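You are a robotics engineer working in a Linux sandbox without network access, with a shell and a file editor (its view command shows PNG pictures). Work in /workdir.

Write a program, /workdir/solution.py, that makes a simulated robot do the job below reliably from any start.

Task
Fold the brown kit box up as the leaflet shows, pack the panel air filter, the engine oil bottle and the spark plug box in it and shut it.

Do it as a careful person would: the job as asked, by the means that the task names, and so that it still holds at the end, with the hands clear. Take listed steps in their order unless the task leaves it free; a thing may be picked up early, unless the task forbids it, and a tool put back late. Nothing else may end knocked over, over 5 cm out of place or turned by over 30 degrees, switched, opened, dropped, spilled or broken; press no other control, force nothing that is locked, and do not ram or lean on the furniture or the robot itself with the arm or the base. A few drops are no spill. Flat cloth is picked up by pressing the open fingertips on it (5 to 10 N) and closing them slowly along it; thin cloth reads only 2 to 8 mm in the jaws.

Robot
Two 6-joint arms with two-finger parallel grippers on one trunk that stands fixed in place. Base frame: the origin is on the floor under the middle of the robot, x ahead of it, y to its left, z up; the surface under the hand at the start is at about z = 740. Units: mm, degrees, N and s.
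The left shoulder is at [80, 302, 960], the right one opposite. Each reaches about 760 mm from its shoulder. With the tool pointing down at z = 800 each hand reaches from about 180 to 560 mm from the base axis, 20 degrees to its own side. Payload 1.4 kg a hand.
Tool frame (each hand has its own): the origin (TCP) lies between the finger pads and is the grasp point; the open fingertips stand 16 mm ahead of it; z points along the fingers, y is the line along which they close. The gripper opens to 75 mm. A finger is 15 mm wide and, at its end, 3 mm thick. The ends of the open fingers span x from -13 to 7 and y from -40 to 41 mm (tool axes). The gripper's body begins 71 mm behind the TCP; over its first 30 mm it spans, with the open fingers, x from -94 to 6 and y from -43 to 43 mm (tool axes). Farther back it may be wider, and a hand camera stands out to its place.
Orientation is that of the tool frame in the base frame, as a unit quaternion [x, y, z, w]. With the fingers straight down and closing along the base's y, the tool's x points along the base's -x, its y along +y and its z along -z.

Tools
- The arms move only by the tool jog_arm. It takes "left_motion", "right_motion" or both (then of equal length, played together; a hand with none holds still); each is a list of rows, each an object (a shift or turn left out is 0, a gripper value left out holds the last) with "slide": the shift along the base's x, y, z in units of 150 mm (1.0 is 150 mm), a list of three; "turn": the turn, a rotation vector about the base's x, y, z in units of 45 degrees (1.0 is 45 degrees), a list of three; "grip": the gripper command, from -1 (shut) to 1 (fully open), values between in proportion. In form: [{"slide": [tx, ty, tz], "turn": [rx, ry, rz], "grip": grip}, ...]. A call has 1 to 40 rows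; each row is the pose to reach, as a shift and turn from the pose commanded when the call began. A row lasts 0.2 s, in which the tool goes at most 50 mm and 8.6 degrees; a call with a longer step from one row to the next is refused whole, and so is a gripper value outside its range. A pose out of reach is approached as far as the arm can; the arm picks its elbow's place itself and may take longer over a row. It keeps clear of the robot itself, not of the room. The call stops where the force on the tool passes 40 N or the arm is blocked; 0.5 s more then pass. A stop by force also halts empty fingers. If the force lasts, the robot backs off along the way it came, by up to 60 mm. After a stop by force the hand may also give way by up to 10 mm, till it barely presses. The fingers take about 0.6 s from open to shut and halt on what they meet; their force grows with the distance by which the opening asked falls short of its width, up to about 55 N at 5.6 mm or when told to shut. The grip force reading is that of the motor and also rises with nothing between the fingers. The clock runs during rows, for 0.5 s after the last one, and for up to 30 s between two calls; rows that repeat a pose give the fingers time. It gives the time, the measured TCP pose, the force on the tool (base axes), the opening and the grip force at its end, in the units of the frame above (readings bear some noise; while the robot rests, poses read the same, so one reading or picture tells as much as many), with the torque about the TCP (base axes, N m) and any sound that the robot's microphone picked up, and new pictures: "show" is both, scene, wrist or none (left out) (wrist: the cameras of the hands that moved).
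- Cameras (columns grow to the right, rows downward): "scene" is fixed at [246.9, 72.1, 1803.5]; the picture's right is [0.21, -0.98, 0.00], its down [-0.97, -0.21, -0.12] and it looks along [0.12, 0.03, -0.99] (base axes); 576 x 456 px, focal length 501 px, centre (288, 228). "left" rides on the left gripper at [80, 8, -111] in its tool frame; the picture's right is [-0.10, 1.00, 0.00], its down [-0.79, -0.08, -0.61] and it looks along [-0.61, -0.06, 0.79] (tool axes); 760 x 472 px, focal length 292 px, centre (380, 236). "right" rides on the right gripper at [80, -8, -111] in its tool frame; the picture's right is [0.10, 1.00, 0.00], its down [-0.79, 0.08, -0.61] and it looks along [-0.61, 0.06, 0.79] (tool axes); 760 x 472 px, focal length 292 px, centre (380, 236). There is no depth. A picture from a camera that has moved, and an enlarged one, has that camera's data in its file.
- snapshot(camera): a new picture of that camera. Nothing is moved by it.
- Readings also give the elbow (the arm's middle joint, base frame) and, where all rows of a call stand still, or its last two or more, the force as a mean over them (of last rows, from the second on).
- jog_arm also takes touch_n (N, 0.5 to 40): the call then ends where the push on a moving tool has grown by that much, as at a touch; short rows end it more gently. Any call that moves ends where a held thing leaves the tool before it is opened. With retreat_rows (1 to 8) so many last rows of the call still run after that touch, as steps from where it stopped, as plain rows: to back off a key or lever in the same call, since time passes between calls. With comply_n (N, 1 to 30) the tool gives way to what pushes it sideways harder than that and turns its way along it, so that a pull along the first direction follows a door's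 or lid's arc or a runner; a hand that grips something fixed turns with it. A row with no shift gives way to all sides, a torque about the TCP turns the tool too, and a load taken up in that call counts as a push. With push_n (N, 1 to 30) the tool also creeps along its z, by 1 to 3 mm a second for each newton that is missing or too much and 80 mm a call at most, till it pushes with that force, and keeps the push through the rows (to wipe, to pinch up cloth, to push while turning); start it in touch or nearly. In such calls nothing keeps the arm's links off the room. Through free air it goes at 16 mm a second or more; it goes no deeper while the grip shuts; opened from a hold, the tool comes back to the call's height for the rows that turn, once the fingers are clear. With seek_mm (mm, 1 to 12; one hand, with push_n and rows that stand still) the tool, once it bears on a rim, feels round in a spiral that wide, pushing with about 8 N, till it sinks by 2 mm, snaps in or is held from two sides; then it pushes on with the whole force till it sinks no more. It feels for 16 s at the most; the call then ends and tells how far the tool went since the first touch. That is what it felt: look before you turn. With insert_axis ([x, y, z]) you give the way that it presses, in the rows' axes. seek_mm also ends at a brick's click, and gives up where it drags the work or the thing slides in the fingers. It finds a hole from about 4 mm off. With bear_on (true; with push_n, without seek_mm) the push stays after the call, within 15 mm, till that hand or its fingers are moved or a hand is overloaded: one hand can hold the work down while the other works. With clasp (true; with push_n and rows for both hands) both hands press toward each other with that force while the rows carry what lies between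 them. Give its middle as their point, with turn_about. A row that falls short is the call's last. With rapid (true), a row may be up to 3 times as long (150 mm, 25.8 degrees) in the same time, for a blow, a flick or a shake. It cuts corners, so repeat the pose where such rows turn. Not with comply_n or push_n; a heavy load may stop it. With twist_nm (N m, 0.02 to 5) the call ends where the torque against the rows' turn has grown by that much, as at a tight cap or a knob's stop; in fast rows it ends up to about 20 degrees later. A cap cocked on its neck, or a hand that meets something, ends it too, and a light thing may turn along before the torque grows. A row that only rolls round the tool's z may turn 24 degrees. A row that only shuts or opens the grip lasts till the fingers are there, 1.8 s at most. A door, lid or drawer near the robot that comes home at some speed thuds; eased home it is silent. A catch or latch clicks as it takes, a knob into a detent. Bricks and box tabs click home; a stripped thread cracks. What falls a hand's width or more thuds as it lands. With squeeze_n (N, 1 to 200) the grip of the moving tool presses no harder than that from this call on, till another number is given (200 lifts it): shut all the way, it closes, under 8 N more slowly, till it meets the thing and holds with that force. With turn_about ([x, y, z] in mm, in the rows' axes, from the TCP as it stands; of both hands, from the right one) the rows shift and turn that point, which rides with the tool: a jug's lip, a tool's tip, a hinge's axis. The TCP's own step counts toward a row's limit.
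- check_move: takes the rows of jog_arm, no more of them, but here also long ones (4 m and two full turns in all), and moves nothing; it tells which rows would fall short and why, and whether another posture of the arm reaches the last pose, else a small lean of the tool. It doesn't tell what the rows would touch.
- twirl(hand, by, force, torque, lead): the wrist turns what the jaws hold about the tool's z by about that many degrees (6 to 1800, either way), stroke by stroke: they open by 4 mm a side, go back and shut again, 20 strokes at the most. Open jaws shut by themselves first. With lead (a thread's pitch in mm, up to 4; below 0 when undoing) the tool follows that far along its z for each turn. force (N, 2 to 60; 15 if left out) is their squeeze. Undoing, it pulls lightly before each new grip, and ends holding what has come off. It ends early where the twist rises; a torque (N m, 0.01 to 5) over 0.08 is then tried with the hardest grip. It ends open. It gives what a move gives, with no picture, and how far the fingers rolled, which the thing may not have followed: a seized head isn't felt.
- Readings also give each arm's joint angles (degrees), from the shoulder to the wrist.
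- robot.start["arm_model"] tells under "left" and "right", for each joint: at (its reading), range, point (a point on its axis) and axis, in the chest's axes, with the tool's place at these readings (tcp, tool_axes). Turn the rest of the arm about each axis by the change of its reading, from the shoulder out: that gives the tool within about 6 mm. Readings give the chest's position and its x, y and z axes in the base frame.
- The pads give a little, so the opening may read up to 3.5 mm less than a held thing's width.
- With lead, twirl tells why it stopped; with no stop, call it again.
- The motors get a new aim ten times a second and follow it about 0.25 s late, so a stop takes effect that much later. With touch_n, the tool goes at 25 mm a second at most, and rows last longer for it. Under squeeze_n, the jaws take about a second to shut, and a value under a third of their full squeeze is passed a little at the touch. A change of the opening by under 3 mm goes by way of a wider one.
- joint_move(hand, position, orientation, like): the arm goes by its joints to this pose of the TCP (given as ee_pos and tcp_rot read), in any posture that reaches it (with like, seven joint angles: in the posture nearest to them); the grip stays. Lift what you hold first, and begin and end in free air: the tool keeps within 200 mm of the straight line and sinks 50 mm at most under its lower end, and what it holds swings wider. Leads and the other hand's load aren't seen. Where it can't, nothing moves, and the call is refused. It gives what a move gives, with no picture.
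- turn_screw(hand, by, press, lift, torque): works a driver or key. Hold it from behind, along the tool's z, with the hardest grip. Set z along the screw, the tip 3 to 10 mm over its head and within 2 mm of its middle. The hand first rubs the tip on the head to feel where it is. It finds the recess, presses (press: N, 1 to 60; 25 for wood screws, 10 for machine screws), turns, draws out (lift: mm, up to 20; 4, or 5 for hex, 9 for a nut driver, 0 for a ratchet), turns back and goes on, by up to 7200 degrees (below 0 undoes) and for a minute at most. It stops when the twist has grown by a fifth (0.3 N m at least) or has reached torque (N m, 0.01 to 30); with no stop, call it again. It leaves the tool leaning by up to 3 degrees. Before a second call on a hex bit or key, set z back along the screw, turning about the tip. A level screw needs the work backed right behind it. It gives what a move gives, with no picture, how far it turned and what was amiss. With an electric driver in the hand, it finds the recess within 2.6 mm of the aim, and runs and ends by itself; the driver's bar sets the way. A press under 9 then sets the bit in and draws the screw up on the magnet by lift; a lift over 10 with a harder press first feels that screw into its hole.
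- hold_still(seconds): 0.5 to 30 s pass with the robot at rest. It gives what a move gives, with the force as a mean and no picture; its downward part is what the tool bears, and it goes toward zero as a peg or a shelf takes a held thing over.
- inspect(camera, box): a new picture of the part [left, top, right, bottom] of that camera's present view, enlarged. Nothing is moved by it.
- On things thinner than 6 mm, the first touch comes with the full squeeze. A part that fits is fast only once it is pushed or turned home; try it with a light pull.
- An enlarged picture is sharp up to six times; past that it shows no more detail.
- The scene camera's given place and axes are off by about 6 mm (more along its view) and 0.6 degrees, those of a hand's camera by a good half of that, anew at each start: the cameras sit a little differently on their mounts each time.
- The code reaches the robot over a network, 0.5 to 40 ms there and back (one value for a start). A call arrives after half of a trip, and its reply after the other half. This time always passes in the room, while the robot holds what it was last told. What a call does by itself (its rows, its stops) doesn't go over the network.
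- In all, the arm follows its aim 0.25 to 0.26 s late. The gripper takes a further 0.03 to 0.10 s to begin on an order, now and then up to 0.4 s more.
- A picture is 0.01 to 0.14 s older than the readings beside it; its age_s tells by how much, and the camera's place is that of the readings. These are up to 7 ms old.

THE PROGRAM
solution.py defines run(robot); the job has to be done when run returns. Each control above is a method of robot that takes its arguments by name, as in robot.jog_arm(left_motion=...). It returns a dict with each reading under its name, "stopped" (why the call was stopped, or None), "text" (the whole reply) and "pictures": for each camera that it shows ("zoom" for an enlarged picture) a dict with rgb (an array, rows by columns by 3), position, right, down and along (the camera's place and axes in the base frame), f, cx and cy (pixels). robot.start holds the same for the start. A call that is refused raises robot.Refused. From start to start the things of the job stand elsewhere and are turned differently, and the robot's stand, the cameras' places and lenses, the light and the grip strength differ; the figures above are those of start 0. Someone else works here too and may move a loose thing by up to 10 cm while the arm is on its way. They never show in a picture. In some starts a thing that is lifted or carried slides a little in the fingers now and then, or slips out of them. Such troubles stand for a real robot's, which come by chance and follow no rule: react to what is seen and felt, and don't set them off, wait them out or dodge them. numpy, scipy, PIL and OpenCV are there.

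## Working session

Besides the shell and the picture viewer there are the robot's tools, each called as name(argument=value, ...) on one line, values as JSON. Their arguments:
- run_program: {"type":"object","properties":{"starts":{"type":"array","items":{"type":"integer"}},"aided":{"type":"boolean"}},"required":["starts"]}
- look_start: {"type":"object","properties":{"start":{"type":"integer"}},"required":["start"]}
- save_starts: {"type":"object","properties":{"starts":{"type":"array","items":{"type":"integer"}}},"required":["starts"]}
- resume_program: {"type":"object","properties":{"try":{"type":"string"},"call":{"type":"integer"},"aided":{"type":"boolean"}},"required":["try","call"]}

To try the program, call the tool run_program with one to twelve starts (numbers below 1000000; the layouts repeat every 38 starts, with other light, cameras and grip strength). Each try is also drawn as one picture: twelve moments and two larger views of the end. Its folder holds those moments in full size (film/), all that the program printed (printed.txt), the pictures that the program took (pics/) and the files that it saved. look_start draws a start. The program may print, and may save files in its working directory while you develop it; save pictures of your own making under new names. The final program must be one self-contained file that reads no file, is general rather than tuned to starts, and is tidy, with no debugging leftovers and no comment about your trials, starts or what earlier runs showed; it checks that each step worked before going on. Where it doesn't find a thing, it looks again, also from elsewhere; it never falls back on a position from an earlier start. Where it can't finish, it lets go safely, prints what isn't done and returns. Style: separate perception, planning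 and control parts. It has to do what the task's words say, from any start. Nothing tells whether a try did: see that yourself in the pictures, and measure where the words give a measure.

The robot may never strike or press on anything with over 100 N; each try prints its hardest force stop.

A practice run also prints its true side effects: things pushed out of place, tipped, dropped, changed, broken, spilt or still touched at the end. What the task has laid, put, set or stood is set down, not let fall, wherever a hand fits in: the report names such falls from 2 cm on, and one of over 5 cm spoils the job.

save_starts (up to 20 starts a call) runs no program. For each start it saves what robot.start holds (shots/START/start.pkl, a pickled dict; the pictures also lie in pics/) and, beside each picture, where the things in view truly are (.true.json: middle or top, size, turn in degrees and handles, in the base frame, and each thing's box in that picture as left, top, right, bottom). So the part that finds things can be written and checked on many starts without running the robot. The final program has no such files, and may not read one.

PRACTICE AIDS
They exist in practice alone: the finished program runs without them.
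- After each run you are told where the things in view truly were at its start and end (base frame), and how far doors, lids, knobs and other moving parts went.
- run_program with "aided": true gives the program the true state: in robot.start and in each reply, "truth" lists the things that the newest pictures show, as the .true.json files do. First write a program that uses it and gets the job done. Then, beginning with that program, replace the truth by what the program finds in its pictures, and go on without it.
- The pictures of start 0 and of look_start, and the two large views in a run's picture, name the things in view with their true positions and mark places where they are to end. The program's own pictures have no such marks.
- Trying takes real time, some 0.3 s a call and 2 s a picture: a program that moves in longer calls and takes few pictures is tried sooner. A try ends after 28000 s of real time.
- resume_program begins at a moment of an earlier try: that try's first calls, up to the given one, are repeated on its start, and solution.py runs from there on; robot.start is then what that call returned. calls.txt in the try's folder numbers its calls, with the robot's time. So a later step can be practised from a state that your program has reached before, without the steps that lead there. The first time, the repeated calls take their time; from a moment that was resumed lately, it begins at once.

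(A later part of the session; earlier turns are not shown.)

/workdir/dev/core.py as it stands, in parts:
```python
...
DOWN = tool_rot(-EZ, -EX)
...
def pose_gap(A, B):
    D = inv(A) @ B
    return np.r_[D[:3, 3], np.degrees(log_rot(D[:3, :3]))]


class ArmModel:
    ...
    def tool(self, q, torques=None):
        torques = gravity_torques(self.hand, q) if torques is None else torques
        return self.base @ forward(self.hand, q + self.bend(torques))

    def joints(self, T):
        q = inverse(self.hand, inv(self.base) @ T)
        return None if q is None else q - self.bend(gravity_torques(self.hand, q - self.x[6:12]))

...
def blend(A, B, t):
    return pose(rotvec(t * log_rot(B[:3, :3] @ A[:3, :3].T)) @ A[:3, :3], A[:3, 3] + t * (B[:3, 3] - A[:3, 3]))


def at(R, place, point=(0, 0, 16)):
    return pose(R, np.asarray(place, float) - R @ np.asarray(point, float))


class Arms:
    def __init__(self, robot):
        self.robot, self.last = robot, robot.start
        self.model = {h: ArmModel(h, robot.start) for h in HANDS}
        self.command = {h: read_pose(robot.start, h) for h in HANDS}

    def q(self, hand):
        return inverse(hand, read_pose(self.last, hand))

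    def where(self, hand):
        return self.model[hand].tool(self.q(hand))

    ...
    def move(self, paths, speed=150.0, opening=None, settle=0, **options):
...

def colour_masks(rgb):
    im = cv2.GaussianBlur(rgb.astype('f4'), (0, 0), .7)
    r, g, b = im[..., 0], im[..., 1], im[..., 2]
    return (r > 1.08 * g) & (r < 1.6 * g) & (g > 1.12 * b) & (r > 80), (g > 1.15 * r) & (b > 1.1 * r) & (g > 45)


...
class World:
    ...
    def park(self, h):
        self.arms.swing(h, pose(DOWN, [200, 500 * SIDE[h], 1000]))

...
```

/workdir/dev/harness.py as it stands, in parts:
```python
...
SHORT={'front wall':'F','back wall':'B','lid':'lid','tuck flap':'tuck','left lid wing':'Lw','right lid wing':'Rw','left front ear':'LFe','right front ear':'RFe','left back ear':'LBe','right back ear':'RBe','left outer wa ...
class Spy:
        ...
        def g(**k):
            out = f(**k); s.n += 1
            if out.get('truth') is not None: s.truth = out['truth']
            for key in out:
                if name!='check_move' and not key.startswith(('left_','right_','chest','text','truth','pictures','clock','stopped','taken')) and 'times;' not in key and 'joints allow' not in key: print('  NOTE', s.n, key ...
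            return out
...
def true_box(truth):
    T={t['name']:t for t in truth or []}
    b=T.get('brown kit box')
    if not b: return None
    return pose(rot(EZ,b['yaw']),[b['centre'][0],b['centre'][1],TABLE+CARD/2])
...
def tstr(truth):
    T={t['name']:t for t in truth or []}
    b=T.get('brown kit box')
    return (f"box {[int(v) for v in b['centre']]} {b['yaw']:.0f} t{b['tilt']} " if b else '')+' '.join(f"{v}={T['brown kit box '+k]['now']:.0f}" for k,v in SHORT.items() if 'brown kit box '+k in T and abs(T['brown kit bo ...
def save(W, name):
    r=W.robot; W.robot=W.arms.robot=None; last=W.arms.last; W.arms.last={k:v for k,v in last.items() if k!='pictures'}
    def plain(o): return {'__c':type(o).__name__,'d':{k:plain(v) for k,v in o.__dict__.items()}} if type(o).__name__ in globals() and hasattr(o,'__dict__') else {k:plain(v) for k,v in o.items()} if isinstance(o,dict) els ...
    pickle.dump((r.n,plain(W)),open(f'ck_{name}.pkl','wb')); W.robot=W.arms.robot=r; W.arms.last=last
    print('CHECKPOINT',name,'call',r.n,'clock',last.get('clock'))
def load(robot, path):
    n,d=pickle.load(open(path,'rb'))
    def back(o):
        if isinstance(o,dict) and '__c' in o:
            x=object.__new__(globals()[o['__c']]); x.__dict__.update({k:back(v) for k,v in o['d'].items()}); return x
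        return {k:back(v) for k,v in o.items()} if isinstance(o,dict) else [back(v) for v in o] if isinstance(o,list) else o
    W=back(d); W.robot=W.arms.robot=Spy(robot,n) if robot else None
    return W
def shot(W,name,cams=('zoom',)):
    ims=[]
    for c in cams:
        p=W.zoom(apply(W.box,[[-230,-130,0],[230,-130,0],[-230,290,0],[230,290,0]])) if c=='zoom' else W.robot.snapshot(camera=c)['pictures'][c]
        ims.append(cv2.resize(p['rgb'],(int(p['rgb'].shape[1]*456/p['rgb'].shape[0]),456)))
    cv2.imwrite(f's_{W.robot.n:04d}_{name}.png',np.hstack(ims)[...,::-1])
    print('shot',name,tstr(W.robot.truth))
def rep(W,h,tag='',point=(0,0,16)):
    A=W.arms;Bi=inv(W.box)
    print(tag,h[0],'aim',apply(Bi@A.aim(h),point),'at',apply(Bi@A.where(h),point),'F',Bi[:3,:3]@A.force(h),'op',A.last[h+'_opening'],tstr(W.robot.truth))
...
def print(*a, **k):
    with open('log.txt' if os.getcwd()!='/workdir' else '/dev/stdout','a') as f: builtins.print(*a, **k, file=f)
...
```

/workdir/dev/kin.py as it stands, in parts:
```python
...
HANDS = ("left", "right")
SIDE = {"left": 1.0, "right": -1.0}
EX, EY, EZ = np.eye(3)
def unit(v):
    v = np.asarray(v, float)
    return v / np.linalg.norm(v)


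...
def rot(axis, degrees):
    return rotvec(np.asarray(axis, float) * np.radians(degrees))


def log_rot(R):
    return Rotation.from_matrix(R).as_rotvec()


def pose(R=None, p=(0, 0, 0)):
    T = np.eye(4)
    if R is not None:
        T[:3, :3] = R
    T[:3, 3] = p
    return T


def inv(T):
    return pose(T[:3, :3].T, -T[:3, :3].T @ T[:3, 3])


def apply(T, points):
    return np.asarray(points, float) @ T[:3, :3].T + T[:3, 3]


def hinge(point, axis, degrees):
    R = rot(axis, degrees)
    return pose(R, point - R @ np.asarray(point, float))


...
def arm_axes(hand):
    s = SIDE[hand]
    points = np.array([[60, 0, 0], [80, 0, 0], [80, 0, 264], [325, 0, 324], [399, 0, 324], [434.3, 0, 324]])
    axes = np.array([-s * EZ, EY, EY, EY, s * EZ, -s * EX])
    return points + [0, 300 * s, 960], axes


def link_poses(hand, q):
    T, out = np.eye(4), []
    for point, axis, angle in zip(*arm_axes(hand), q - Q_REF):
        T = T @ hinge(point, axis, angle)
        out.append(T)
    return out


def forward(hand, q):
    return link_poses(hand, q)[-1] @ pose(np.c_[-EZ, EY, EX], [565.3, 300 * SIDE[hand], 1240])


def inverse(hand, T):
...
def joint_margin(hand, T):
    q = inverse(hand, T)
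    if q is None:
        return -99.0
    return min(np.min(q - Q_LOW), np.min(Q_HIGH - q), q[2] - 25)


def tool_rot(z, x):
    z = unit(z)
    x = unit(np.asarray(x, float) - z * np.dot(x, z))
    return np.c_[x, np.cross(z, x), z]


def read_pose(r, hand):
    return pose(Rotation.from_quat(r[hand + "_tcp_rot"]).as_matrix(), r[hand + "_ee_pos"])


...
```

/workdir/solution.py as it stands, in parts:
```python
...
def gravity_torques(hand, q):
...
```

```bash
cd /workdir; cat > dev/box.py <<'E'


def mirrored(half):
    return np.array(half + [(-x, y) for x, y in half[::-1]], float)


def build_panels():
    """name -> (parent, point on the crease, crease axis, outline in the flat blank)."""
    panels = {
        "floor": (None, (0, 0), EX, mirrored([(93.2, -59), (93.2, 59)])),
        "F": ("floor", (0, -59), -EX, mirrored([(4, -107), (9.7, -112), (11.2, -117.4), (90, -117.4), (90, -59)])),
        "B": ("floor", (0, 59), EX, mirrored([(90, 59), (90, 117)])),
        "lid": ("B", (0, 117), EX, mirrored([(82, 117), (82, 231.5)])),
        "tuck": ("lid", (0, 231.5), EX, mirrored([(77.8, 231.5), (77.8, 262), (75.8, 270), (70.3, 278), (63.7, 282.2), (56, 283.8)])),
    }
    ear = [(90, 62.7), (141.4, 62.7), (145.3, 66.4), (145.3, 99.4), (120, 113.4), (90, 115.3)]
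    wing = [(82, 120.3), (91, 121.8), (98.5, 125.4), (107, 132.4), (115.6, 142.3), (123.2, 154), (131.3, 168.5), (131.3, 208.4), (82, 226)]
    for side, s in (("L", -1), ("R", 1)):
        for name, parent, x, outline in (
                ("Fe", "F", 90, [(x, -y) for x, y in ear[::-1]]), ("Be", "B", 90, ear), ("w", "lid", 82, wing),
                ("o", "floor", 93.2, [(93.2, -60.7), (151.2, -60.7), (151.2, 60.7), (93.2, 60.7)]),
                ("t", side + "o", 151.2, [(151.2, -56.6), (158, -56.6), (158, 56.6), (151.2, 56.6)]),
                ("i", side + "t", 158, [(158, -56.6), (214.9, -53.4), (214.9, 53.4), (158, 56.6)])):
            panels[side + name] = (parent, (s * x, 0), -s * EY, (np.array(outline, float) * [s, 1])[::s])
    return panels


PANELS = build_panels()


def panel_poses(box, angles):
    poses = {None: box}
    for name, (parent, point, axis, _) in PANELS.items():
        poses[name] = poses[parent] @ hinge([*point, 0], axis, angles.get(name, 0))
    return poses


def lifted(points, z=0.0):
    return np.c_[points, np.full(len(points), z)]
E
cat > dev/geom.py <<'E'
from scipy.spatial import ConvexHull
def _cyl(a,b,r,n=10):
    a,b=np.array(a,float),np.array(b,float);z=unit(b-a);x=unit(np.cross(z,[.3,.5,.8]));y=np.cross(z,x)
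    c=[r*(np.cos(t)*x+np.sin(t)*y) for t in np.arange(n)*2*np.pi/n];return np.r_[a+c,b+c]
def _bx(x,y,z): return np.array([(a,b,c) for a in x for b in y for c in z],float)
SECT=[(16,-6,2),(0,-25,7),(-20,-46,14),(-37,-69,21),(-52,-94,27)]
def hand_parts(h,op):
    P={}
    for s in (1,-1):
        for k,((z0,x0,t0),(z1,x1,t1)) in enumerate(zip(SECT,SECT[1:])):
            P[f"f{'+' if s>0 else '-'}{k}"]=np.r_[_bx((6,x0),(s*op/2,s*(op/2+t0)),(z0,)),_bx((6,x1),(s*op/2,s*(op/2+t1)),(z1,))]
    P['body']=_bx((6,-94),(43,-43),(-55,-101));P['motor']=_cyl((-44,0,-101),(-44,0,-195),30)
    P['cam']=_bx((66,96),(8*SIDE[h]-14,8*SIDE[h]+14),(-104,-134));P['stalk']=_cyl((-20,0,-122),(70,8*SIDE[h],-122),5,4)
    return P
def _cloud(V,step=4):
    H=ConvexHull(V);out=[]
    for a,b,c in V[H.simplices]:
        n=int(max(np.linalg.norm(b-a),np.linalg.norm(c-a),np.linalg.norm(c-b))/step)+1
        out+=[a+(b-a)*i/n+(c-a)*j/n for i in range(n+1) for j in range(n+1-i)]
    out=np.r_[V,out];_,i=np.unique(np.round(out/step*1.3),axis=0,return_index=True);return np.r_[V,out[i]]
_CL={}
def hand_cloud(h,op):
    if h not in _CL: _CL[h]={k:_cloud(v,2 if k in('f+0','f-0') else 4) for k,v in hand_parts(h,0).items()}
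    return {k:v+[0,(op/2 if k[1]=='+' else -op/2) if k[0]=='f' else 0,0] for k,v in _CL[h].items()}
def arm_parts(h,T):
    q=inverse(h,T)
    if q is None: return {}
    L=[l@pose(None,[0,300*SIDE[h],960]) for l in link_poses(h,q)]
    return {'j5':apply(L[3],_cyl((399,0,350),(399,0,410),30)),'j4':apply(L[3],_cyl((325,-36,324),(325,36,324),30)),'l4':apply(L[3],_cyl((335,0,340),(390,0,390),22,6)),
            'fore':apply(L[2],_cyl((130,0,324),(325,0,324),27)),'upper':apply(L[1],_cyl((80,0,0),(80,0,264),30))}
def plate_dist(P,poly):
    a=poly;b=np.roll(poly,-1,0);d=P[:,None,:2]-a;e=b-a
    t=((d*e).sum(2)/(e*e).sum(1)).clip(0,1);r=np.linalg.norm(d-t[...,None]*e,axis=2).min(1)
    cr=((a[:,1]>P[:,None,1])!=(b[:,1]>P[:,None,1]))&(d[...,0]<e[:,0]*d[...,1]/(e[:,1]+1e-9))
    r[cr.sum(1)%2==1]=0;z=abs(P[:,2])-1.5
    return np.where(r==0,z,np.hypot(r,z.clip(0)))
def clearances(hands,box,angles,near=4,extra=()):
    """hands: {h:(T,op)} -> text"""
    out=[];PP=panel_poses(box,angles);ALL={}
    for h,(T,op) in hands.items():
        C={k:apply(T,v) for k,v in hand_cloud(h,op).items()}
        C.update({k:_cloud(v,14) for k,v in arm_parts(h,T).items() if k!='upper'})
        names=np.concatenate([[k]*len(v) for k,v in C.items()]);P=np.concatenate(list(C.values()));ALL[h]=(names,P)
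        m=joint_margin(h,T)
        if m<9: out.append(f'{h[0]}:JOINT {m:.0f} {inverse(h,T)}')
        D={'table':P[:,2]-740+1e3*(P[:,0]<(extra or [0])[0]),'PLATE':np.hypot((P[:,0]-150).clip(0),(abs(P[:,2]-830)-20).clip(0))-18}
        for n,(_,_,_,poly) in PANELS.items():
            Q=apply(inv(PP[n]),P);k=(abs(Q[:,2])<near+2)&((Q[:,:2]>poly.min(0)-near)&(Q[:,:2]<poly.max(0)+near)).all(1)
            D[n]=np.full(len(P),99.)
            if k.any(): D[n][k]=plate_dist(Q[k],poly)
        for n,d in D.items():
            bad={}
            for i in np.nonzero(d<near)[0]: bad[names[i]]=min(bad.get(names[i],99),d[i])
            if bad: out.append(f"{h[0]}:{n}("+' '.join(f'{k}={v:.0f}' for k,v in bad.items())+')')
    if len(ALL)==2:
        from scipy.spatial import cKDTree
        (n1,P1),(n2,P2)=ALL.values();d,j=cKDTree(P2).query(P1,distance_upper_bound=40);i=d.argmin()
        if d[i]<25: out.append(f'ARMS {n1[i]}-{n2[j[i]]}={d[i]:.0f}')
    return ' '.join(out)
def draw(hands,box,angles,az=-20,el=25,size=(420,330),scale=.75,centre=(0,0,70),label='',things=()):
    R=box[:3,:3]@rot(EZ,az)@rot(EX,-el)@np.c_[EX,-EZ,EY];c=apply(box,centre)
    W_,H_=size;im=np.full((H_,W_,3),255,'u1');zb=np.full((H_,W_),1e9)
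    def face(V,col,edge=False):
        Q=(V-c)@R;uv=Q[:,:2]*scale+[W_/2,H_/2];n=np.cross(Q-Q.mean(0),np.roll(Q,-1,0)-Q.mean(0)).sum(0);n/=np.linalg.norm(n)+1e-9
        if abs(n[2])<.01: return
        m=np.zeros((H_,W_),'u1');cv2.fillPoly(m,[np.round(uv*8).astype('i4')],1,shift=3)
        if edge: cv2.polylines(m,[np.round(uv*8).astype('i4')],True,2,shift=3)
        y,x=np.nonzero(m);z=((Q[0]@n-n[0]*(x-W_/2)/scale-n[1]*(y-H_/2)/scale)/n[2]).clip(Q[:,2].min(),Q[:,2].max());k=z<zb[y,x];y,x=y[k],x[k];zb[y,x]=z[k]
        im[y,x]=np.array(col)*(.5+.5*abs(n@unit([.4,.6,.7])))*np.where(m[y,x]==2,.4,1)[:,None]
    PP=panel_poses(box,angles)
    for n,(_,_,_,poly) in PANELS.items():
        a,b=apply(PP[n],lifted(poly,1.4)),apply(PP[n],lifted(poly,-1.4));face(a,(150,210,250),1);face(b,(80,140,200),1)
        for i in range(len(a)): face(np.array([a[i-1],a[i],b[i],b[i-1]]),(40,60,90))
    def solid(V,col):
        for t in ConvexHull(V).simplices: face(V[t],col)
    for h,(T,op) in hands.items():
        for k,V in hand_parts(h,op).items(): solid(apply(T,V),(230,150,120) if h=='left' else (120,200,120))
        for k,V in arm_parts(h,T).items(): solid(V,(200,200,200))
    for V in things: solid(V,(60,60,220))
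    return cv2.putText(im,label,(4,14),0,.45,(0,0,200))
def sheet(ims,n=3,path='/workdir/tmp/a.png'):
    ims=ims+[ims[0]*0]*(-len(ims)%n);cv2.imwrite(path,np.vstack([np.hstack(ims[k:k+n]) for k in range(0,len(ims),n)]))
E
cat > mk <<'E'
#!/bin/bash
cd /workdir; cat dev/kin.py dev/flat.py dev/box.py dev/core.py dev/geom.py dev/harness.py "$@" > solution.py; python3 -c "import solution"
E
cat > dev/e5.py <<'E'
def main(robot):
    W=load(robot,'/workdir/runs/020_start5/ck_placed.pkl');A=W.arms;robot=W.robot
    G=lambda x,y,a:pose(rot(EZ,a),[x,y,741.4])
    if robot:
        robot.snapshot(camera='scene')
        R={h:rot(EZ,-35*SIDE[h])@rot(EY,-20)@DOWN for h in HANDS}
        P=lambda h,B,z:at(R[h],apply(B,[-130*SIDE[h],20,z]))
        A.move({h:[P(h,W.box,25),P(h,W.box,-1.5),P(h,G(385,0,-91),-1.5),P(h,G(385,0,-91),25),P(h,G(385,0,-91),100)] for h in HANDS},speed=50)
        W.box=true_box(robot.truth);print(tstr(robot.truth));save(W,'placed')
    else: W.box=G(403,0,-90)
    B=W.box
    Rl=rot(EZ,-70)@rot(EY,-45)@DOWN;H=lambda z:at(Rl,apply(B,[-20,15,z]))
    h='right'
    R=rot(EX,42)@rot(EY,25)@tool_rot(-EZ,EX)
    pt=(0,-37.5*np.sign(R[2,1]),16)
    P=lambda a,r=44:B@at(R,[70,-59-r*np.cos(np.radians(a)),r*np.sin(np.radians(a))],pt)
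    for a,r in ((50,100),(-15,70),(-20,44),(30,44),(90,44),(150,44)): print(a,clearances({h:(P(a,r),75),'left':(H(2),20)},B,{'F':max(0,a)},extra=[334]))
    if robot is None: return sheet([draw({h:(P(a),75),'left':(H(2),20)},B,{'F':a},az=z) for a in (10,140) for z in (0,80)],2)
    A.move({'left':H(40),'right':pose(None,[0,-100,0])@P(60,100)},opening={'left':20,'right':75});A.move({'left':H(-8)},speed=50);rep(W,'left')
    A.move({h:[P(50,100),P(10,70),P(-15,70),P(-25)]});rep(W,h,'',pt)
    robot.snapshot(camera='right')
    low=-25
    for top in [0,15,30,45,60,90,120,150]:
        A.move({h:[P(a) for a in np.linspace(low,top,int((top-low)/8))]},speed=60,settle=4);rep(W,h,f'top {top}',pt)
        if top==120: shot(W,'a',('left',h))
        low=max(-25,top-100)
        A.move({h:[P(a) for a in np.linspace(top,low,int((top-low)/12))]},speed=100);print('back',tstr(robot.truth))
    robot.hold_still(seconds=10);print('later',tstr(robot.truth))
    robot.hold_still(seconds=30);print('later',tstr(robot.truth))
    shot(W,'a',(h,'left'))
E
./mk dev/e5.py; python3 -c "import solution as s; s.main(None)"
```

```text
50 l:table(f+0=-1 f-0=-1) l:floor(f+0=-1 f-0=-1)
-15 r:PLATE(motor=-1) l:table(f+0=-1 f-0=-1) l:floor(f+0=-1 f-0=-1)
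-20 r:F(f+0=-1 f+1=-1) r:RFe(f+1=3) l:table(f+0=-1 f-0=-1) l:floor(f+0=-1 f-0=-1)
30 r:F(f+0=-1 f+1=-1) l:table(f+0=-1 f-0=-1) l:floor(f+0=-1 f-0=-1)
90 r:F(f+0=-1) l:table(f+0=-1 f-0=-1) l:floor(f+0=-1 f-0=-1)
150 r:F(f+0=-1) l:table(f+0=-1 f-0=-1) l:floor(f+0=-1 f-0=-1) l:F(f-1=-1 f-2=-1) ARMS f-3-body=22
```

View /workdir/tmp/a.png

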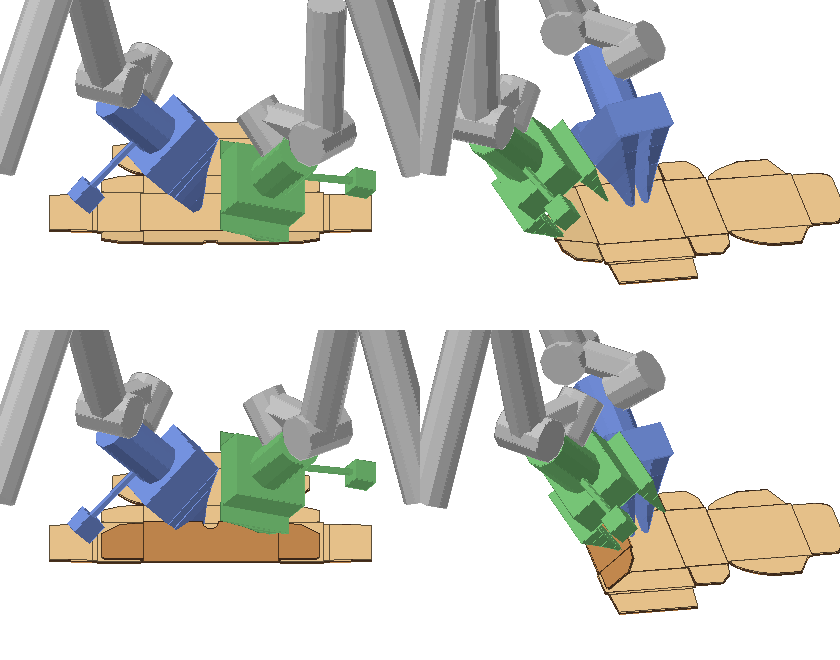

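```bash
cd /workdir; sed -i 's/P(10,70),P(-15,70),P(-25)/P(10,64),P(-8,62),P(-25)/' dev/e5.py; ./mk dev/e5.py
```

```text
(no output)
```

resume_program(try="020_start5", call=62, aided=true)

```text
start 5: the program ran to its end; ended at 171 s after 29 calls; force stops 0; side effects: kit box is still touched; picture: runs/021_start5/film.png
truly, at the start (base frame, mm): brown kit box middle [447.0, 116.0, 741.0], turned -91.0 degrees; panel air filter middle [707.0, 382.0, 750.0], turned 102.0 degrees; brown kit box inside top [451.0, 116.0, 743.0], turned -91.0 degrees; engine oil bottle middle [606.0, -219.0, 752.0], turned -38.0 degrees; spark plug box middle [587.0, 332.0, 752.0], turned -159.0 degrees; brown kit box right front ear middle [357.0, 2.0, 741.0], turned to -0.0 degrees (shut 90.0, open 0.0); brown kit box right inner wall middle [442.0, -70.0, 741.0], turned to 0.0 degrees (shut 90.0, open 0.0); brown kit box right wall top middle [443.0, -38.0, 741.0], turned to 0.0 degrees (shut 90.0, open 0.0); brown kit box right outer wall middle [444.0, -6.0, 741.0], turned to -0.0 degrees (shut 90.0, open 0.0); brown kit box front wall middle [359.0, 118.0, 741.0], turned to -0.0 degrees (shut 90.0, open 0.0); brown kit box right back ear middle [531.0, -2.0, 741.0], turned to 0.0 degrees (shut 90.0, open 0.0); brown kit box left front ear middle [363.0, 234.0, 741.0], turned to -0.0 degrees (shut 90.0, open 0.0); brown kit box back wall middle [535.0, 114.0, 741.0], turned to -0.0 degrees (shut 90.0, open 0.0); brown kit box left inner wall middle [451.0, 303.0, 741.0], turned to 0.0 degrees (shut 90.0, open 0.0); brown kit box left outer wall middle [449.0, 239.0, 741.0], turned to -0.0 degrees (shut 90.0, open 0.0); brown kit box right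 lid wing middle [620.0, 9.0, 741.0], turned to 0.0 degrees (shut 90.0, open 0.0)
truly, at the end (base frame, mm): brown kit box middle [414.0, -5.0, 743.0], turned -87.0 degrees; panel air filter middle [707.0, 382.0, 750.0], turned 102.0 degrees; brown kit box inside top [418.0, -5.0, 744.0], turned -87.0 degrees; engine oil bottle middle [606.0, -219.0, 752.0], turned -38.0 degrees; spark plug box middle [587.0, 332.0, 752.0], turned -159.0 degrees; brown kit box back wall middle [502.0, 0.0, 742.0], turned to 1.1 degrees (shut 90.0, open 0.0); brown kit box right front ear middle [334.0, -126.0, 740.0], turned to 0.9 degrees (shut 90.0, open 0.0); brown kit box front wall middle [327.0, -10.0, 739.0], turned to -9.6 degrees (shut 90.0, open 0.0); brown kit box left outer wall middle [407.0, 117.0, 743.0], turned to 0.9 degrees (shut 90.0, open 0.0); brown kit box right outer wall middle [421.0, -128.0, 743.0], turned to 0.1 degrees (shut 90.0, open 0.0); brown kit box left back ear middle [494.0, 115.0, 742.0], turned to 1.3 degrees (shut 90.0, open 0.0); brown kit box left wall top middle [405.0, 149.0, 744.0], turned to 0.6 degrees (shut 90.0, open 0.0); brown kit box right wall top middle [423.0, -160.0, 743.0], turned to 0.4 degrees (shut 90.0, open 0.0); brown kit box left front ear middle [321.0, 105.0, 740.0], turned to 0.0 degrees (shut 90.0, open 0.0); brown kit box right inner wall middle [425.0, -192.0, 743.0], turned to -0.0 degrees (shut 90.0, open 0.0); brown kit box right back ear middle [507.0, -116.0, 742.0], turned to 0.1 degrees (shut 90.0, open 0.0)
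truly, parts that move: brown kit box right front ear turns from 90 (shut) to 0 (open) degrees: -0 at the start, -0 to 0.9 on the way, 0.9 at the end; brown kit box right inner wall turns from 90 (shut) to 0 (open) degrees: 0 at the start, 0 to 0 on the way, -0 at the end; brown kit box right wall top turns from 90 (shut) to 0 (open) degrees: 0 at the start, 0 to 0.4 on the way, 0.4 at the end; brown kit box right outer wall turns from 90 (shut) to 0 (open) degrees: -0 at the start, -0 to 0.3 on the way, 0.1 at the end; brown kit box front wall turns from 90 (shut) to 0 (open) degrees: -0 at the start, -32.1 to 5 on the way, -9.6 at the end; brown kit box right back ear turns from 90 (shut) to 0 (open) degrees: 0 at the start, 0 to 0.1 on the way, 0.1 at the end; brown kit box left front ear turns from 90 (shut) to 0 (open) degrees: -0 at the start, -0 to -0 on the way, 0 at the end; brown kit box back wall turns from 90 (shut) to 0 (open) degrees: -0 at the start, -0 to 1.2 on the way, 1.1 at the end
```

```bash
cd /workdir; ./lg | grep -v "l:table"
```

```text
runs/021_start5
box [409, -1, 742] -89 t0 
CHECKPOINT placed call 64 clock 82.5
 l aim [-20.   14.9  -8. ] at [-10.5  25.4   4.7] F [-1.2 -1.3  7.9] op 20.0 box [411, -3, 741] -89 t0 
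 r aim [ 70.  -98.9 -18.6] at [ 71.2 -99.5 -19.3] F [ 1.5 -1.6  2.1] op 75.0 box [411, -3, 741] -89 t0 
top 0 r aim [  70. -103.   -0.] at [  72.1 -106.4   -3.8] F [-0.5  0.4 -4.2] op 75.0 box [411, -3, 741] -89 t0 F=5
back box [411, -3, 741] -89 t0 F=1
top 15 r aim [  70.  -101.5   11.4] at [  71.4 -104.7    9.5] F [-0.  -0.3 -2.9] op 75.0 box [415, -5, 741] -87 t0 
back box [413, -6, 745] -87 t2 F=-30 B=1 RFe=1 LBe=2 Lo=2
top 30 r aim [ 70.  -97.1  22. ] at [ 69.9 -96.5  21.7] F [-0.3 -0.3 -2.6] op 75.0 box [414, -5, 742] -87 t1 F=-8 B=1 RFe=1 LBe=1 Lo=1
back box [413, -6, 745] -87 t2 F=-31 B=1 RFe=1 LBe=2 Lo=2
top 45 r aim [ 70.  -90.1  31.1] at [ 70.7 -90.   30.8] F [-0.1 -0.1 -2.1] op 75.0 box [414, -5, 743] -87 t1 F=-9 B=1 RFe=1 LBe=1 Lo=1
back box [412, -6, 745] -87 t2 F=-32 B=1 RFe=1 LBe=2 Lo=2
top 60 r aim [ 70.  -81.   38.1] at [ 70.7 -80.7  37.6] F [ 0.2 -0.3 -1.9] op 75.0 box [414, -5, 743] -87 t1 F=-10 B=1 RFe=1 LBe=1 Lo=1
back box [412, -6, 745] -87 t2 F=-30 B=1 RFe=1 LBe=2 Lo=2
top 90 r aim [ 70. -59.  44.] at [ 69.1 -58.2  44.3] F [ 1.2 -1.8  1.2] op 75.0 box [414, -5, 743] -87 t1 F=-10 B=1 RFe=1 LBe=1 Lo=1
back box [414, -5, 744] -87 t1 F=-17 RFe=1 LBe=1 Lo=1
top 120 r aim [ 70.  -37.   38.1] at [ 70.7 -37.6  37.2] F [ 1.2 -2.   1.2] op 75.0 box [414, -5, 743] -87 t1 F=-10 B=1 RFe=1 LBe=1 Lo=1
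shot a box [414, -5, 743] -87 t1 F=-10 B=1 RFe=1 LBe=1 Lo=1
back box [414, -5, 743] -87 t1 F=-10 B=1 RFe=1 LBe=1 Lo=1
top 150 r aim [ 70.  -20.9  22. ] at [ 70.5 -21.5  20.7] F [ 1.  -1.7  1.6] op 75.0 box [414, -5, 743] -87 t1 F=-10 B=1 RFe=1 LBe=1 Lo=1
back box [414, -5, 743] -87 t1 F=-10 B=1 RFe=1 LBe=1 Lo=1
later box [414, -5, 743] -87 t1 F=-10 B=1 RFe=1 LBe=1 Lo=1
later box [414, -5, 743] -87 t1 F=-10 B=1 RFe=1 LBe=1 Lo=1
shot a box [414, -5, 743] -87 t1 F=-10 B=1 RFe=1 LBe=1 Lo=1
real 126
```

```bash
cd /workdir; cat >> dev/kin.py <<'E'


def jacobian(hand, q, point):
    """Rows: the motion (mm/rad) of a base-frame point on the tool, then the tool's turn, per joint."""
    links, (points, axes) = link_poses(hand, q), arm_axes(hand)
    axes = np.array([L[:3, :3] @ a for L, a in zip(links, axes)])
    points = np.array([apply(L, p) for L, p in zip(links, points)])
    return np.c_[np.cross(axes, point - points), axes].T
E
./mk dev/e5.py; python3 - <<'E'
import sys;sys.path.insert(0,'.')
from solution import *
import glob
np.set_printoptions(precision=2)
D=pickle.load(open(glob.glob('runs/*/k.pkl')[-1],'rb'))
X=[];Y=[];G=[]
for h,qc,q,F,M in D:
    J=jacobian(h,q,forward(h,q)[:3,3]);X.append(J.T@np.r_[F/1000,M]);Y.append(q-qc);G.append(gravity_torques(h,q))
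X,Y,G=map(np.array,(X,Y,G))
for j in range(6):
    A=np.c_[X[:,j],G[:,j],np.ones(len(X))];c=np.linalg.lstsq(A,Y[:,j],rcond=None)[0]
    c2=np.linalg.lstsq(np.c_[Y[:,j],G[:,j],np.ones(len(X))],X[:,j],rcond=None)[0]
    print(j+1,c,'K',57.3/c[0],'K2',c2[0]*57.3,'res',np.std(A@c-Y[:,j]).round(3),'std',Y[:,j].std().round(2),X[:,j].std().round(2))
for x,y,d in list(zip(X,Y,D))[:18]: print(x,y,d[3])
E
```

```text
1 [0.13 0.   0.02] K 451.2405770474727 K2 75.11136413664991 res 0.127 std 0.14 0.45
2 [ 0.18 -0.    0.07] K 318.6943572285645 K2 244.25083052339266 res 0.249 std 0.51 2.51
3 [ 0.13  0.01 -0.05] K 449.10237349417 K2 310.3380470196817 res 0.114 std 0.21 1.41
4 [ 1.04 -0.57  0.67] K 55.1791303740018 K2 18.19014113088624 res 0.682 std 0.85 0.46
5 [1.5  0.2  0.05] K 38.18090735966077 K2 14.016714975753962 res 0.342 std 0.43 0.18
6 [ 5.9  13.52 -0.01] K 9.705657359056598 K2 7.747809555977841 res 0.215 std 0.49 0.08
[-0.01 -0.35 -0.23 -0.03 -0.03  0.  ] [ 0.21 -0.43  0.18  0.16  0.25  0.27] [-0.03  0.03  1.45]
[-0.5  -4.43 -1.31  0.61 -0.25  0.1 ] [ 0.16 -0.94 -0.17  1.3   0.06  0.6 ] [-4.74  3.25 22.05]
[-0.58 -6.13 -2.08  0.7  -0.4   0.15] [-0.02 -1.   -0.28  2.01 -0.12  0.49] [-5.42  3.78 30.07]
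[-0.84 -5.99 -1.54  1.05 -0.23  0.16] [ 0.12 -1.12 -0.24  2.79 -0.09  0.79] [-6.58  5.13 30.24]
[-1.32 -6.66 -2.83  0.41 -0.05  0.09] [ 0.08 -0.99 -0.36  2.11 -0.04  0.74] [-3.8   6.24 31.3 ]
[-1.29 -6.49 -2.97  0.18 -0.03  0.06] [-0.11 -0.97 -0.35  0.98 -0.11  0.57] [-3.31  5.97 30.26]
[-0.62 -6.18 -1.95  0.77 -0.38  0.14] [-0.03 -0.98 -0.21  1.86 -0.1   0.76] [-5.93  4.12 30.56]
[-0.36 -6.01 -2.43  0.46 -0.63  0.17] [ 0.05 -1.07 -0.32  1.75 -0.95  1.11] [-4.21  2.59 28.62]
[-1.23 -6.54 -2.69  0.45 -0.16  0.15] [-0.23 -1.1  -0.16  1.84 -0.44  0.81] [-4.12  5.8  31.06]
[-1.41 -6.59 -2.16  0.78  0.09  0.08] [-0.15 -1.06 -0.28  2.33  0.75  0.5 ] [-5.69  7.17 32.4 ]
[-0.62 -6.09 -1.9   0.78 -0.37  0.2 ] [-0.02 -0.93 -0.37  2.04 -0.14  1.11] [-5.91  3.86 30.07]
[-0.59 -4.76 -2.14  0.24 -0.23  0.18] [-0.11 -0.83 -0.24  1.27 -0.3   1.  ] [-2.7   2.69 22.22]
[-0.14  0.32 -0.01 -0.13  0.09  0.02] [-0.05 -0.05  0.25 -0.18 -0.24  0.4 ] [ 0.77  0.13 -1.88]
[ 0.13  0.13  0.65  0.42 -0.1   0.08] [ 0.03 -0.19  0.13 -0.2  -0.13  0.27] [-1.8  -0.03  0.95]
[-0.2  -0.04 -0.61 -0.42  0.15 -0.1 ] [-0.01  0.04 -0.15  0.54 -0.12 -0.02] [ 1.91  0.34 -1.37]
[-0.08 -0.07 -0.3  -0.18  0.04  0.02] [-0.02  0.13 -0.09 -0.11  0.17  0.19] [ 0.81 -0.05 -0.32]
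[-0.11 -0.03 -0.19 -0.12  0.07 -0.03] [-0.2  -0.04 -0.11  0.5  -0.29 -0.5 ] [ 0.56  0.29 -0.3 ]
[-0.04  0.29  0.16 -0.08  0.09 -0.06] [-0.05  0.31  0.05 -0.16 -0.2  -0.42] [ 0.38  0.17 -1.51]
```

```bash
cd /workdir; python3 - <<'E'
s=open('dev/core.py').read()
a=s.index('class Arms:');b=s.index('def colour_masks')
s=s[:a]+'''STIFFNESS = np.array([250, 280, 320, 22, 13, 9.0])


class Aim:
    """A pose of the tool, and the force that a point of it is to exert there."""

    def __init__(self, T, force=(0, 0, 0), point=(0, 0, 16), opening=None):
        self.T, self.opening = T, opening
        self.wrench = np.r_[force, np.cross(T[:3, :3] @ np.asarray(point, float), force)]

    def toward(self, other, t):
        between = Aim(blend(self.T, other.T, t), opening=self.opening + t * (other.opening - self.opening))
        between.wrench = self.wrench + t * (other.wrench - self.wrench)
        return between


class Arms:
    def __init__(self, robot):
        self.robot, self.last = robot, robot.start
        self.model = {h: ArmModel(h, robot.start) for h in HANDS}
        self.command = {h: read_pose(robot.start, h) for h in HANDS}
        self.goal = {h: Aim(self.where(h), opening=75) for h in HANDS}

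    def q(self, hand):
        return inverse(hand, read_pose(self.last, hand))

    def where(self, hand):
        return self.model[hand].tool(self.q(hand))

    def aim(self, hand):
        return self.goal[hand].T

    def force(self, hand):
        return np.array(self.last.get(hand + "_mean force", self.last[hand + "_wrist_force"]))

    def order(self, hand, aim):
        q = self.model[hand].joints(aim.T)
        return forward(hand, q + np.degrees(aim.wrench @ jacobian(hand, q, forward(hand, q)[:3, 3]) / 1000 / STIFFNESS))

    def swing(self, hand, T):
        q = self.model[hand].joints(T)
        C = forward(hand, q)
        self.last = self.robot.joint_move(hand=hand, position=C[:3, 3].tolist(), like=np.insert(q, 2, 0).tolist(),
                                          orientation=Rotation.from_matrix(C[:3, :3]).as_quat().tolist())
        self.command[hand], self.goal[hand] = C, Aim(T, opening=self.goal[hand].opening)

    def move(self, paths, speed=150.0, opening=None, settle=0, **options):
        paths = {h: [self.goal[h]] + [a if isinstance(a, Aim) else Aim(a, opening=(opening or {}).get(h)) for a in (p if isinstance(p, list) else [p])] for h, p in paths.items()}
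        rows = {h: [] for h in paths}
        for k in range(1, len(next(iter(paths.values())))):
            gaps = [pose_gap(p[k - 1].T, p[k].T) for p in paths.values()]
            step = min(speed / 5, 42)
            loads = [np.linalg.norm((p[k].wrench - p[k - 1].wrench)[:3]) for p in paths.values()]
            n = int(np.ceil(max(max((np.linalg.norm(g[:3]) + 2 * f) / step, np.linalg.norm(g[3:]) / min(7.5, step) + f / 8, 0.1) for g, f in zip(gaps, loads))))
            for h, p in paths.items():
                if p[k].opening is None:
                    p[k].opening = p[k - 1].opening
                rows[h] += [p[k - 1].toward(p[k], (i + 1) / n) for i in range(n)]
        rows = {h: r + r[-1:] * settle for h, r in rows.items()}
        for k in range(0, len(next(iter(rows.values()))), 40):
            motions = {}
            for h, r in rows.items():
                C, motions[h + "_motion"] = self.command[h], []
                for aim in r[k:k + 40]:
                    T = self.order(h, aim)
                    motions[h + "_motion"].append({"slide": ((T[:3, 3] - C[:3, 3]) / 150).tolist(), "grip": aim.opening / 37.5 - 1,
                                                   "turn": (log_rot(T[:3, :3] @ C[:3, :3].T) / (np.pi / 4)).tolist()})
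                self.command[h], self.goal[h] = T, aim
            self.last = self.robot.jog_arm(**motions, **options)
            if self.last["stopped"] or any("out of reach" in key for key in self.last):
                raise RuntimeError(self.last["stopped"] or "short")
        return True

    def grip(self, hand, opening, **options):
        self.last = self.robot.jog_arm(**{hand + "_motion": [{"grip": opening / 37.5 - 1}]}, **options)
        self.goal[hand].opening = opening
        return self.last[hand + "_opening"]


'''+s[b:]
open('dev/core.py','w').write(s)
s=open('dev/harness.py').read()
s=s.replace("""if robot else None
    return W""","""if robot else None
    A=W.arms
    if not hasattr(A,'goal'): A.goal={h:Aim(A.model[h].tool(inverse(h,A.command[h])),opening=min(75,A.last[h+'_opening'])) for h in HANDS}
    return W""")
open('dev/harness.py','w').write(s)
E
cat > dev/e5.py <<'E'
def main(robot):
    W=load(robot,'/workdir/runs/021_start5/ck_placed.pkl');A=W.arms;robot=W.robot
    B=W.box
    Rl=rot(EZ,-70)@rot(EY,-38)@DOWN;H=lambda z:at(Rl,apply(B,[-25,15,z]))
    h='right'
    R=rot(EX,48)@rot(EY,20)@tool_rot(-EZ,EX)
    pt=(0,-37.5*np.sign(R[2,1]),16)
    P=lambda a,r=38:B@at(R,[70,-59-r*np.cos(np.radians(a)),r*np.sin(np.radians(a))],pt)
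    A.move({'left':H(40),'right':pose(None,[0,-100,0])@P(60,100)},opening={'left':30,'right':75});A.move({'left':[H(4),Aim(H(4),(0,0,-20))]},speed=50,settle=3);rep(W,'left')
    A.move({h:[P(50,90),P(10,62),P(-6,61),P(-35,42)]});rep(W,h,'',pt)
    robot.snapshot(camera='right')
    low=-35
    for top in [-15,0,15,30,45,60,90,120,150]:
        A.move({h:[P(a) for a in np.linspace(low,top,int((top-low)/8))]},speed=60,settle=6);rep(W,h,f'top {top}',pt)
        if top==120: shot(W,'a',('left',h))
        low=max(-35,top-70)
        A.move({h:[P(a) for a in np.linspace(top,low,2+int((top-low)/12))]},speed=100);print('back',tstr(robot.truth))
    robot.hold_still(seconds=10);print('later',tstr(robot.truth))
    robot.hold_still(seconds=30);print('later',tstr(robot.truth))
E
./mk dev/e5.py
```

```text
(no output)
```

resume_program(try="021_start5", call=64, aided=true)

```text
start 5: the program ran to its end; ended at 179 s after 27 calls; force stops 0; side effects: kit box is still touched; picture: runs/022_start5/film.png
truly, at the start (base frame, mm): brown kit box middle [447.0, 116.0, 741.0], turned -91.0 degrees; panel air filter middle [707.0, 382.0, 750.0], turned 102.0 degrees; brown kit box inside top [451.0, 116.0, 743.0], turned -91.0 degrees; engine oil bottle middle [606.0, -219.0, 752.0], turned -38.0 degrees; spark plug box middle [587.0, 332.0, 752.0], turned -159.0 degrees; brown kit box right front ear middle [357.0, 2.0, 741.0], turned to -0.0 degrees (shut 90.0, open 0.0); brown kit box right inner wall middle [442.0, -70.0, 741.0], turned to 0.0 degrees (shut 90.0, open 0.0); brown kit box right wall top middle [443.0, -38.0, 741.0], turned to 0.0 degrees (shut 90.0, open 0.0); brown kit box right outer wall middle [444.0, -6.0, 741.0],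 turned to -0.0 degrees (shut 90.0, open 0.0); brown kit box front wall middle [359.0, 118.0, 741.0], turned to -0.0 degrees (shut 90.0, open 0.0); brown kit box right back ear middle [531.0, -2.0, 741.0], turned to 0.0 degrees (shut 90.0, open 0.0); brown kit box left front ear middle [363.0, 234.0, 741.0], turned to -0.0 degrees (shut 90.0, open 0.0); brown kit box back wall middle [535.0, 114.0, 741.0], turned to -0.0 degrees (shut 90.0, open 0.0); brown kit box left inner wall middle [451.0, 303.0, 741.0], turned to 0.0 degrees (shut 90.0, open 0.0); brown kit box left outer wall middle [449.0, 239.0, 741.0], turned to -0.0 degrees (shut 90.0, open 0.0); brown kit box right lid wing middle [620.0, 9.0, 741.0], turned to 0.0 degrees (shut 90.0, open 0.0)
truly, at the end (base frame, mm): brown kit box middle [424.0, -5.0, 741.0], turned -81.0 degrees; panel air filter middle [707.0, 382.0, 750.0], turned 102.0 degrees; brown kit box inside top [428.0, -4.0, 743.0], turned -81.0 degrees; engine oil bottle middle [606.0, -219.0, 752.0], turned -38.0 degrees; spark plug box middle [587.0, 332.0, 752.0], turned -159.0 degrees; brown kit box right front ear middle [357.0, -132.0, 752.0], turned to 0.1 degrees (shut 90.0, open 0.0); brown kit box back wall middle [511.0, 8.0, 741.0], turned to 0.0 degrees (shut 90.0, open 0.0); brown kit box left outer wall middle [406.0, 116.0, 742.0], turned to 0.2 degrees (shut 90.0, open 0.0); brown kit box front wall middle [339.0, -17.0, 752.0], turned to 21.6 degrees (shut 90.0, open 0.0); brown kit box left back ear middle [492.0, 123.0, 742.0], turned to 0.1 degrees (shut 90.0, open 0.0); brown kit box left wall top middle [401.0, 148.0, 742.0], turned to 0.5 degrees (shut 90.0, open 0.0); brown kit box right outer wall middle [442.0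, -126.0, 741.0], turned to 0.0 degrees (shut 90.0, open 0.0); brown kit box left front ear middle [323.0, 97.0, 752.0], turned to 0.0 degrees (shut 90.0, open 0.0); brown kit box right wall top middle [447.0, -158.0, 742.0], turned to 0.4 degrees (shut 90.0, open 0.0); brown kit box left inner wall middle [396.0, 180.0, 742.0], turned to -0.0 degrees (shut 90.0, open 0.0); brown kit box right inner wall middle [452.0, -189.0, 742.0], turned to -0.0 degrees (shut 90.0, open 0.0)
truly, parts that move: brown kit box right front ear turns from 90 (shut) to 0 (open) degrees: -0 at the start, -0 to 0.1 on the way, 0.1 at the end; brown kit box right inner wall turns from 90 (shut) to 0 (open) degrees: 0 at the start, 0 to 0 on the way, -0 at the end; brown kit box right wall top turns from 90 (shut) to 0 (open) degrees: 0 at the start, 0 to 0.4 on the way, 0.4 at the end; brown kit box right outer wall turns from 90 (shut) to 0 (open) degrees: -0 at the start, -0 to 0.2 on the way, 0 at the end; brown kit box front wall turns from 90 (shut) to 0 (open) degrees: -0 at the start, -0.2 to 45 on the way, 21.6 at the end; brown kit box right back ear turns from 90 (shut) to 0 (open) degrees: 0 at the start, 0 to 0.1 on the way, 0.1 at the end; brown kit box left front ear turns from 90 (shut) to 0 (open) degrees: -0 at the start, -0 to 0.1 on the way, 0 at the end; brown kit box back wall turns from 90 (shut) to 0 (open) degrees: -0 at the start, -0 to -0 on the way, 0 at the end
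```

```bash
cd /workdir; ./lg
```

```text
runs/022_start5
 l aim [-25.  15.   4.] at [-28.7  12.2   0. ] F [-3.7 -4.  26.3] op 30.0 box [409, -1, 741] -89 t0 
 r aim [ 70.  -93.4 -24.1] at [ 69.7 -92.8 -23.9] F [ 0.4 -1.1  2. ] op 75.0 box [409, -1, 741] -89 t0 
top -15 r aim [ 70.  -95.7  -9.8] at [ 71.5 -97.4 -12.3] F [-0.8  0.6 -3.6] op 75.0 box [409, -1, 741] -89 t0 F=5
back box [409, -1, 741] -89 t0 
top 0 r aim [ 70. -97.  -0.] at [  72.9 -100.2   -4.1] F [-1.1  0.8 -5.3] op 75.0 box [409, -1, 741] -89 t0 F=10
back box [410, -1, 741] -89 t0 
top 15 r aim [ 70.  -95.7   9.8] at [  73.9 -102.4    2.6] F [-0.8  0.5 -5.9] op 75.0 box [410, -1, 741] -89 t0 F=13
back box [410, -1, 741] -89 t0 F=1
top 30 r aim [ 70.  -91.9  19. ] at [  74.7 -101.2    9. ] F [-0.1 -1.8 -6.8] op 75.0 box [410, -1, 741] -89 t0 F=19
back box [410, -1, 741] -89 t0 F=4
top 45 r aim [ 70.  -85.9  26.9] at [ 75.8 -96.5  15.9] F [ 0.5 -2.2 -6.6] op 75.0 box [411, -2, 741] -88 t0 F=26
back box [411, -2, 741] -88 t0 F=11
top 60 r aim [ 70.  -78.   32.9] at [ 75.3 -89.9  21.8] F [ 0.6 -3.9 -5.2] op 75.0 box [413, -3, 741] -87 t0 F=32
back box [413, -3, 741] -87 t0 F=14
top 90 r aim [ 70. -59.  38.] at [ 78.8 -74.1  25. ] F [ 2.2 -6.2  0.3] op 75.0 box [419, -5, 741] -84 t0 F=39
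back box [419, -5, 741] -84 t0 F=18
top 120 r aim [ 70.  -40.   32.9] at [ 76.8 -55.   20.4] F [ 3.2 -6.   0.1] op 75.0 box [424, -5, 741] -81 t0 F=45
shot a box [424, -5, 741] -81 t0 F=45
back box [424, -5, 741] -81 t0 F=28
top 150 r aim [ 70.  -26.1  19. ] at [ 72.1 -27.3  18.4] F [ 0.9 -1.6  1.5] op 75.0 box [424, -5, 741] -81 t0 F=22
back box [424, -5, 741] -81 t0 F=22
later box [424, -5, 741] -81 t0 F=22
later box [424, -5, 741] -81 t0 F=22
real 148
```

```bash
cd /workdir; cat >> dev/harness.py <<'E'
def ang(W,k):
    for t in W.robot.truth or []:
        if SHORT.get(t['name'][14:])==k: return t['now']
def sd(a): return np.sin(np.radians(a))
def cd(a): return np.cos(np.radians(a))
E
cat > dev/e10.py <<'E'
def main(robot):
    W=load(robot,'/workdir/runs/019_start5/ck_cal.pkl');A=W.arms;robot=W.robot
    B=W.box;Rb=B[:3,:3]
    robot.snapshot(camera='scene')
    # right holds in line, left lifts the left side wall by its edge
    Rr=rot(EZ,60)@rot(EY,-35)@DOWN
    def hold(x,y,f=15):
        H=lambda z:at(Rr,apply(B,[x,y,z]),(6,0,16))
        A.move({'right':[H(30),H(1.4),Aim(H(1.4),(0,0,-f),(6,0,16))]},speed=100);rep(W,'right','hold',(6,0,16));return H
    A.swing('right',at(Rr,apply(B,[60,-80,60])))
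    h='left';pt=(0,37.5,16)
    def lift(x0,y,r,N,Ft,tilt,tops,speed=40):
        print('== lift',x0,y,N,tilt)
        R=rot(EY,-tilt)@tool_rot(-EZ,-EY)
        P=lambda a,r,dz=0:B@at(R,[-x0-r*cd(a)-1.4*sd(a),y,r*sd(a)-1.4*cd(a)+dz],pt)
        F=lambda a,N,Ft:Rb@[N*cd(a)+Ft*sd(a),0,-N*sd(a)+Ft*cd(a)]
        A.move({h:[P(0,r+6,70),P(0,r+6,10)]});A.move({h:[Aim(P(0,r+6),F(0,0,-2.5),pt),Aim(P(0,r),F(0,N+2,-2.5),pt)]},speed=40,settle=2);rep(W,h,'in',pt)
        for a in tops:
            A.move({h:Aim(P(a,r),F(a,N,Ft*min(1,.3+a/15)),pt)},speed=speed);rep(W,h,f'a{a}',pt)
        A.move({h:[P(a,r+3),P(a,r+25)]},speed=60);print(tstr(robot.truth))
    A.swing(h,at(DOWN,apply(B,[-150,-80,80])))
    H=hold(50,-83)
    lift(90,-83,55.3,5,1.5,6,(5,12,22,34,46,60))
    A.move({'right':[H(1.4),H(30)]});H=hold(50,0)
    lift(93.2,0,121.7,5,1.7,6,(3,6,12))
E
./mk dev/e10.py
cat > dev/e11.py <<'E'
def main(robot):
    W=load(robot,'/workdir/runs/021_start5/ck_placed.pkl');A=W.arms;robot=W.robot;robot.n=91;A.last=robot.start
    robot.jog_arm(left_motion=[{'slide':[0,0,.2]},{'slide':[0,0,.5]}],right_motion=[{'slide':[0,0,.2]},{'slide':[0,0,.5]}])
    for h in HANDS: W.park(h)
    robot.snapshot(camera='scene')
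    B=W.box=true_box(robot.truth);Rb=B[:3,:3]
    Rl=rot(EZ,-40)@rot(EY,-35)@DOWN;H=lambda z:at(Rl,apply(B,[10,110,z]),(6,0,16))
    A.swing('left',H(60));A.move({'left':[H(30),H(1.4),Aim(H(1.4),(0,0,-18),(6,0,16))]},speed=100,opening={'left':75});rep(W,'left','hold',(6,0,16))
    h='right';pt=(-6,0,16);R=rot(EZ,30)@rot(EY,-42)@DOWN
    P=lambda a,r=48:at(R,apply(B,[30,-59-r*cd(a)-2*sd(a),r*sd(a)-2*cd(a)]),pt)
    F=lambda a,f:Rb@[0,f*sd(a),f*cd(a)]
    A.swing(h,P(40,90));A.move({h:[P(10,75),P(12,50)]},opening={h:0});robot.snapshot(camera='right')
    low=20
    for top,wait in [(60,0),(90,0),(90,20),(120,0),(150,0),(172,0),(172,20)]:
        A.move({h:[Aim(P(a),F(a,4),pt) for a in np.linspace(low,top,int((top-low)/10))]},speed=80,settle=4);rep(W,h,f'top {top}',pt)
        if wait: A.last=robot.hold_still(seconds=wait);rep(W,h,'held',pt)
        low=top*.4-15
        A.move({h:[P(a) for a in np.linspace(top,low,2+int((top-low)/12))]+[P(low,75)]},speed=100);print('back',tstr(robot.truth))
    robot.hold_still(seconds=10);print('later',tstr(robot.truth))
    robot.hold_still(seconds=30);print('later',tstr(robot.truth))
E
```

```text
(no output)
```

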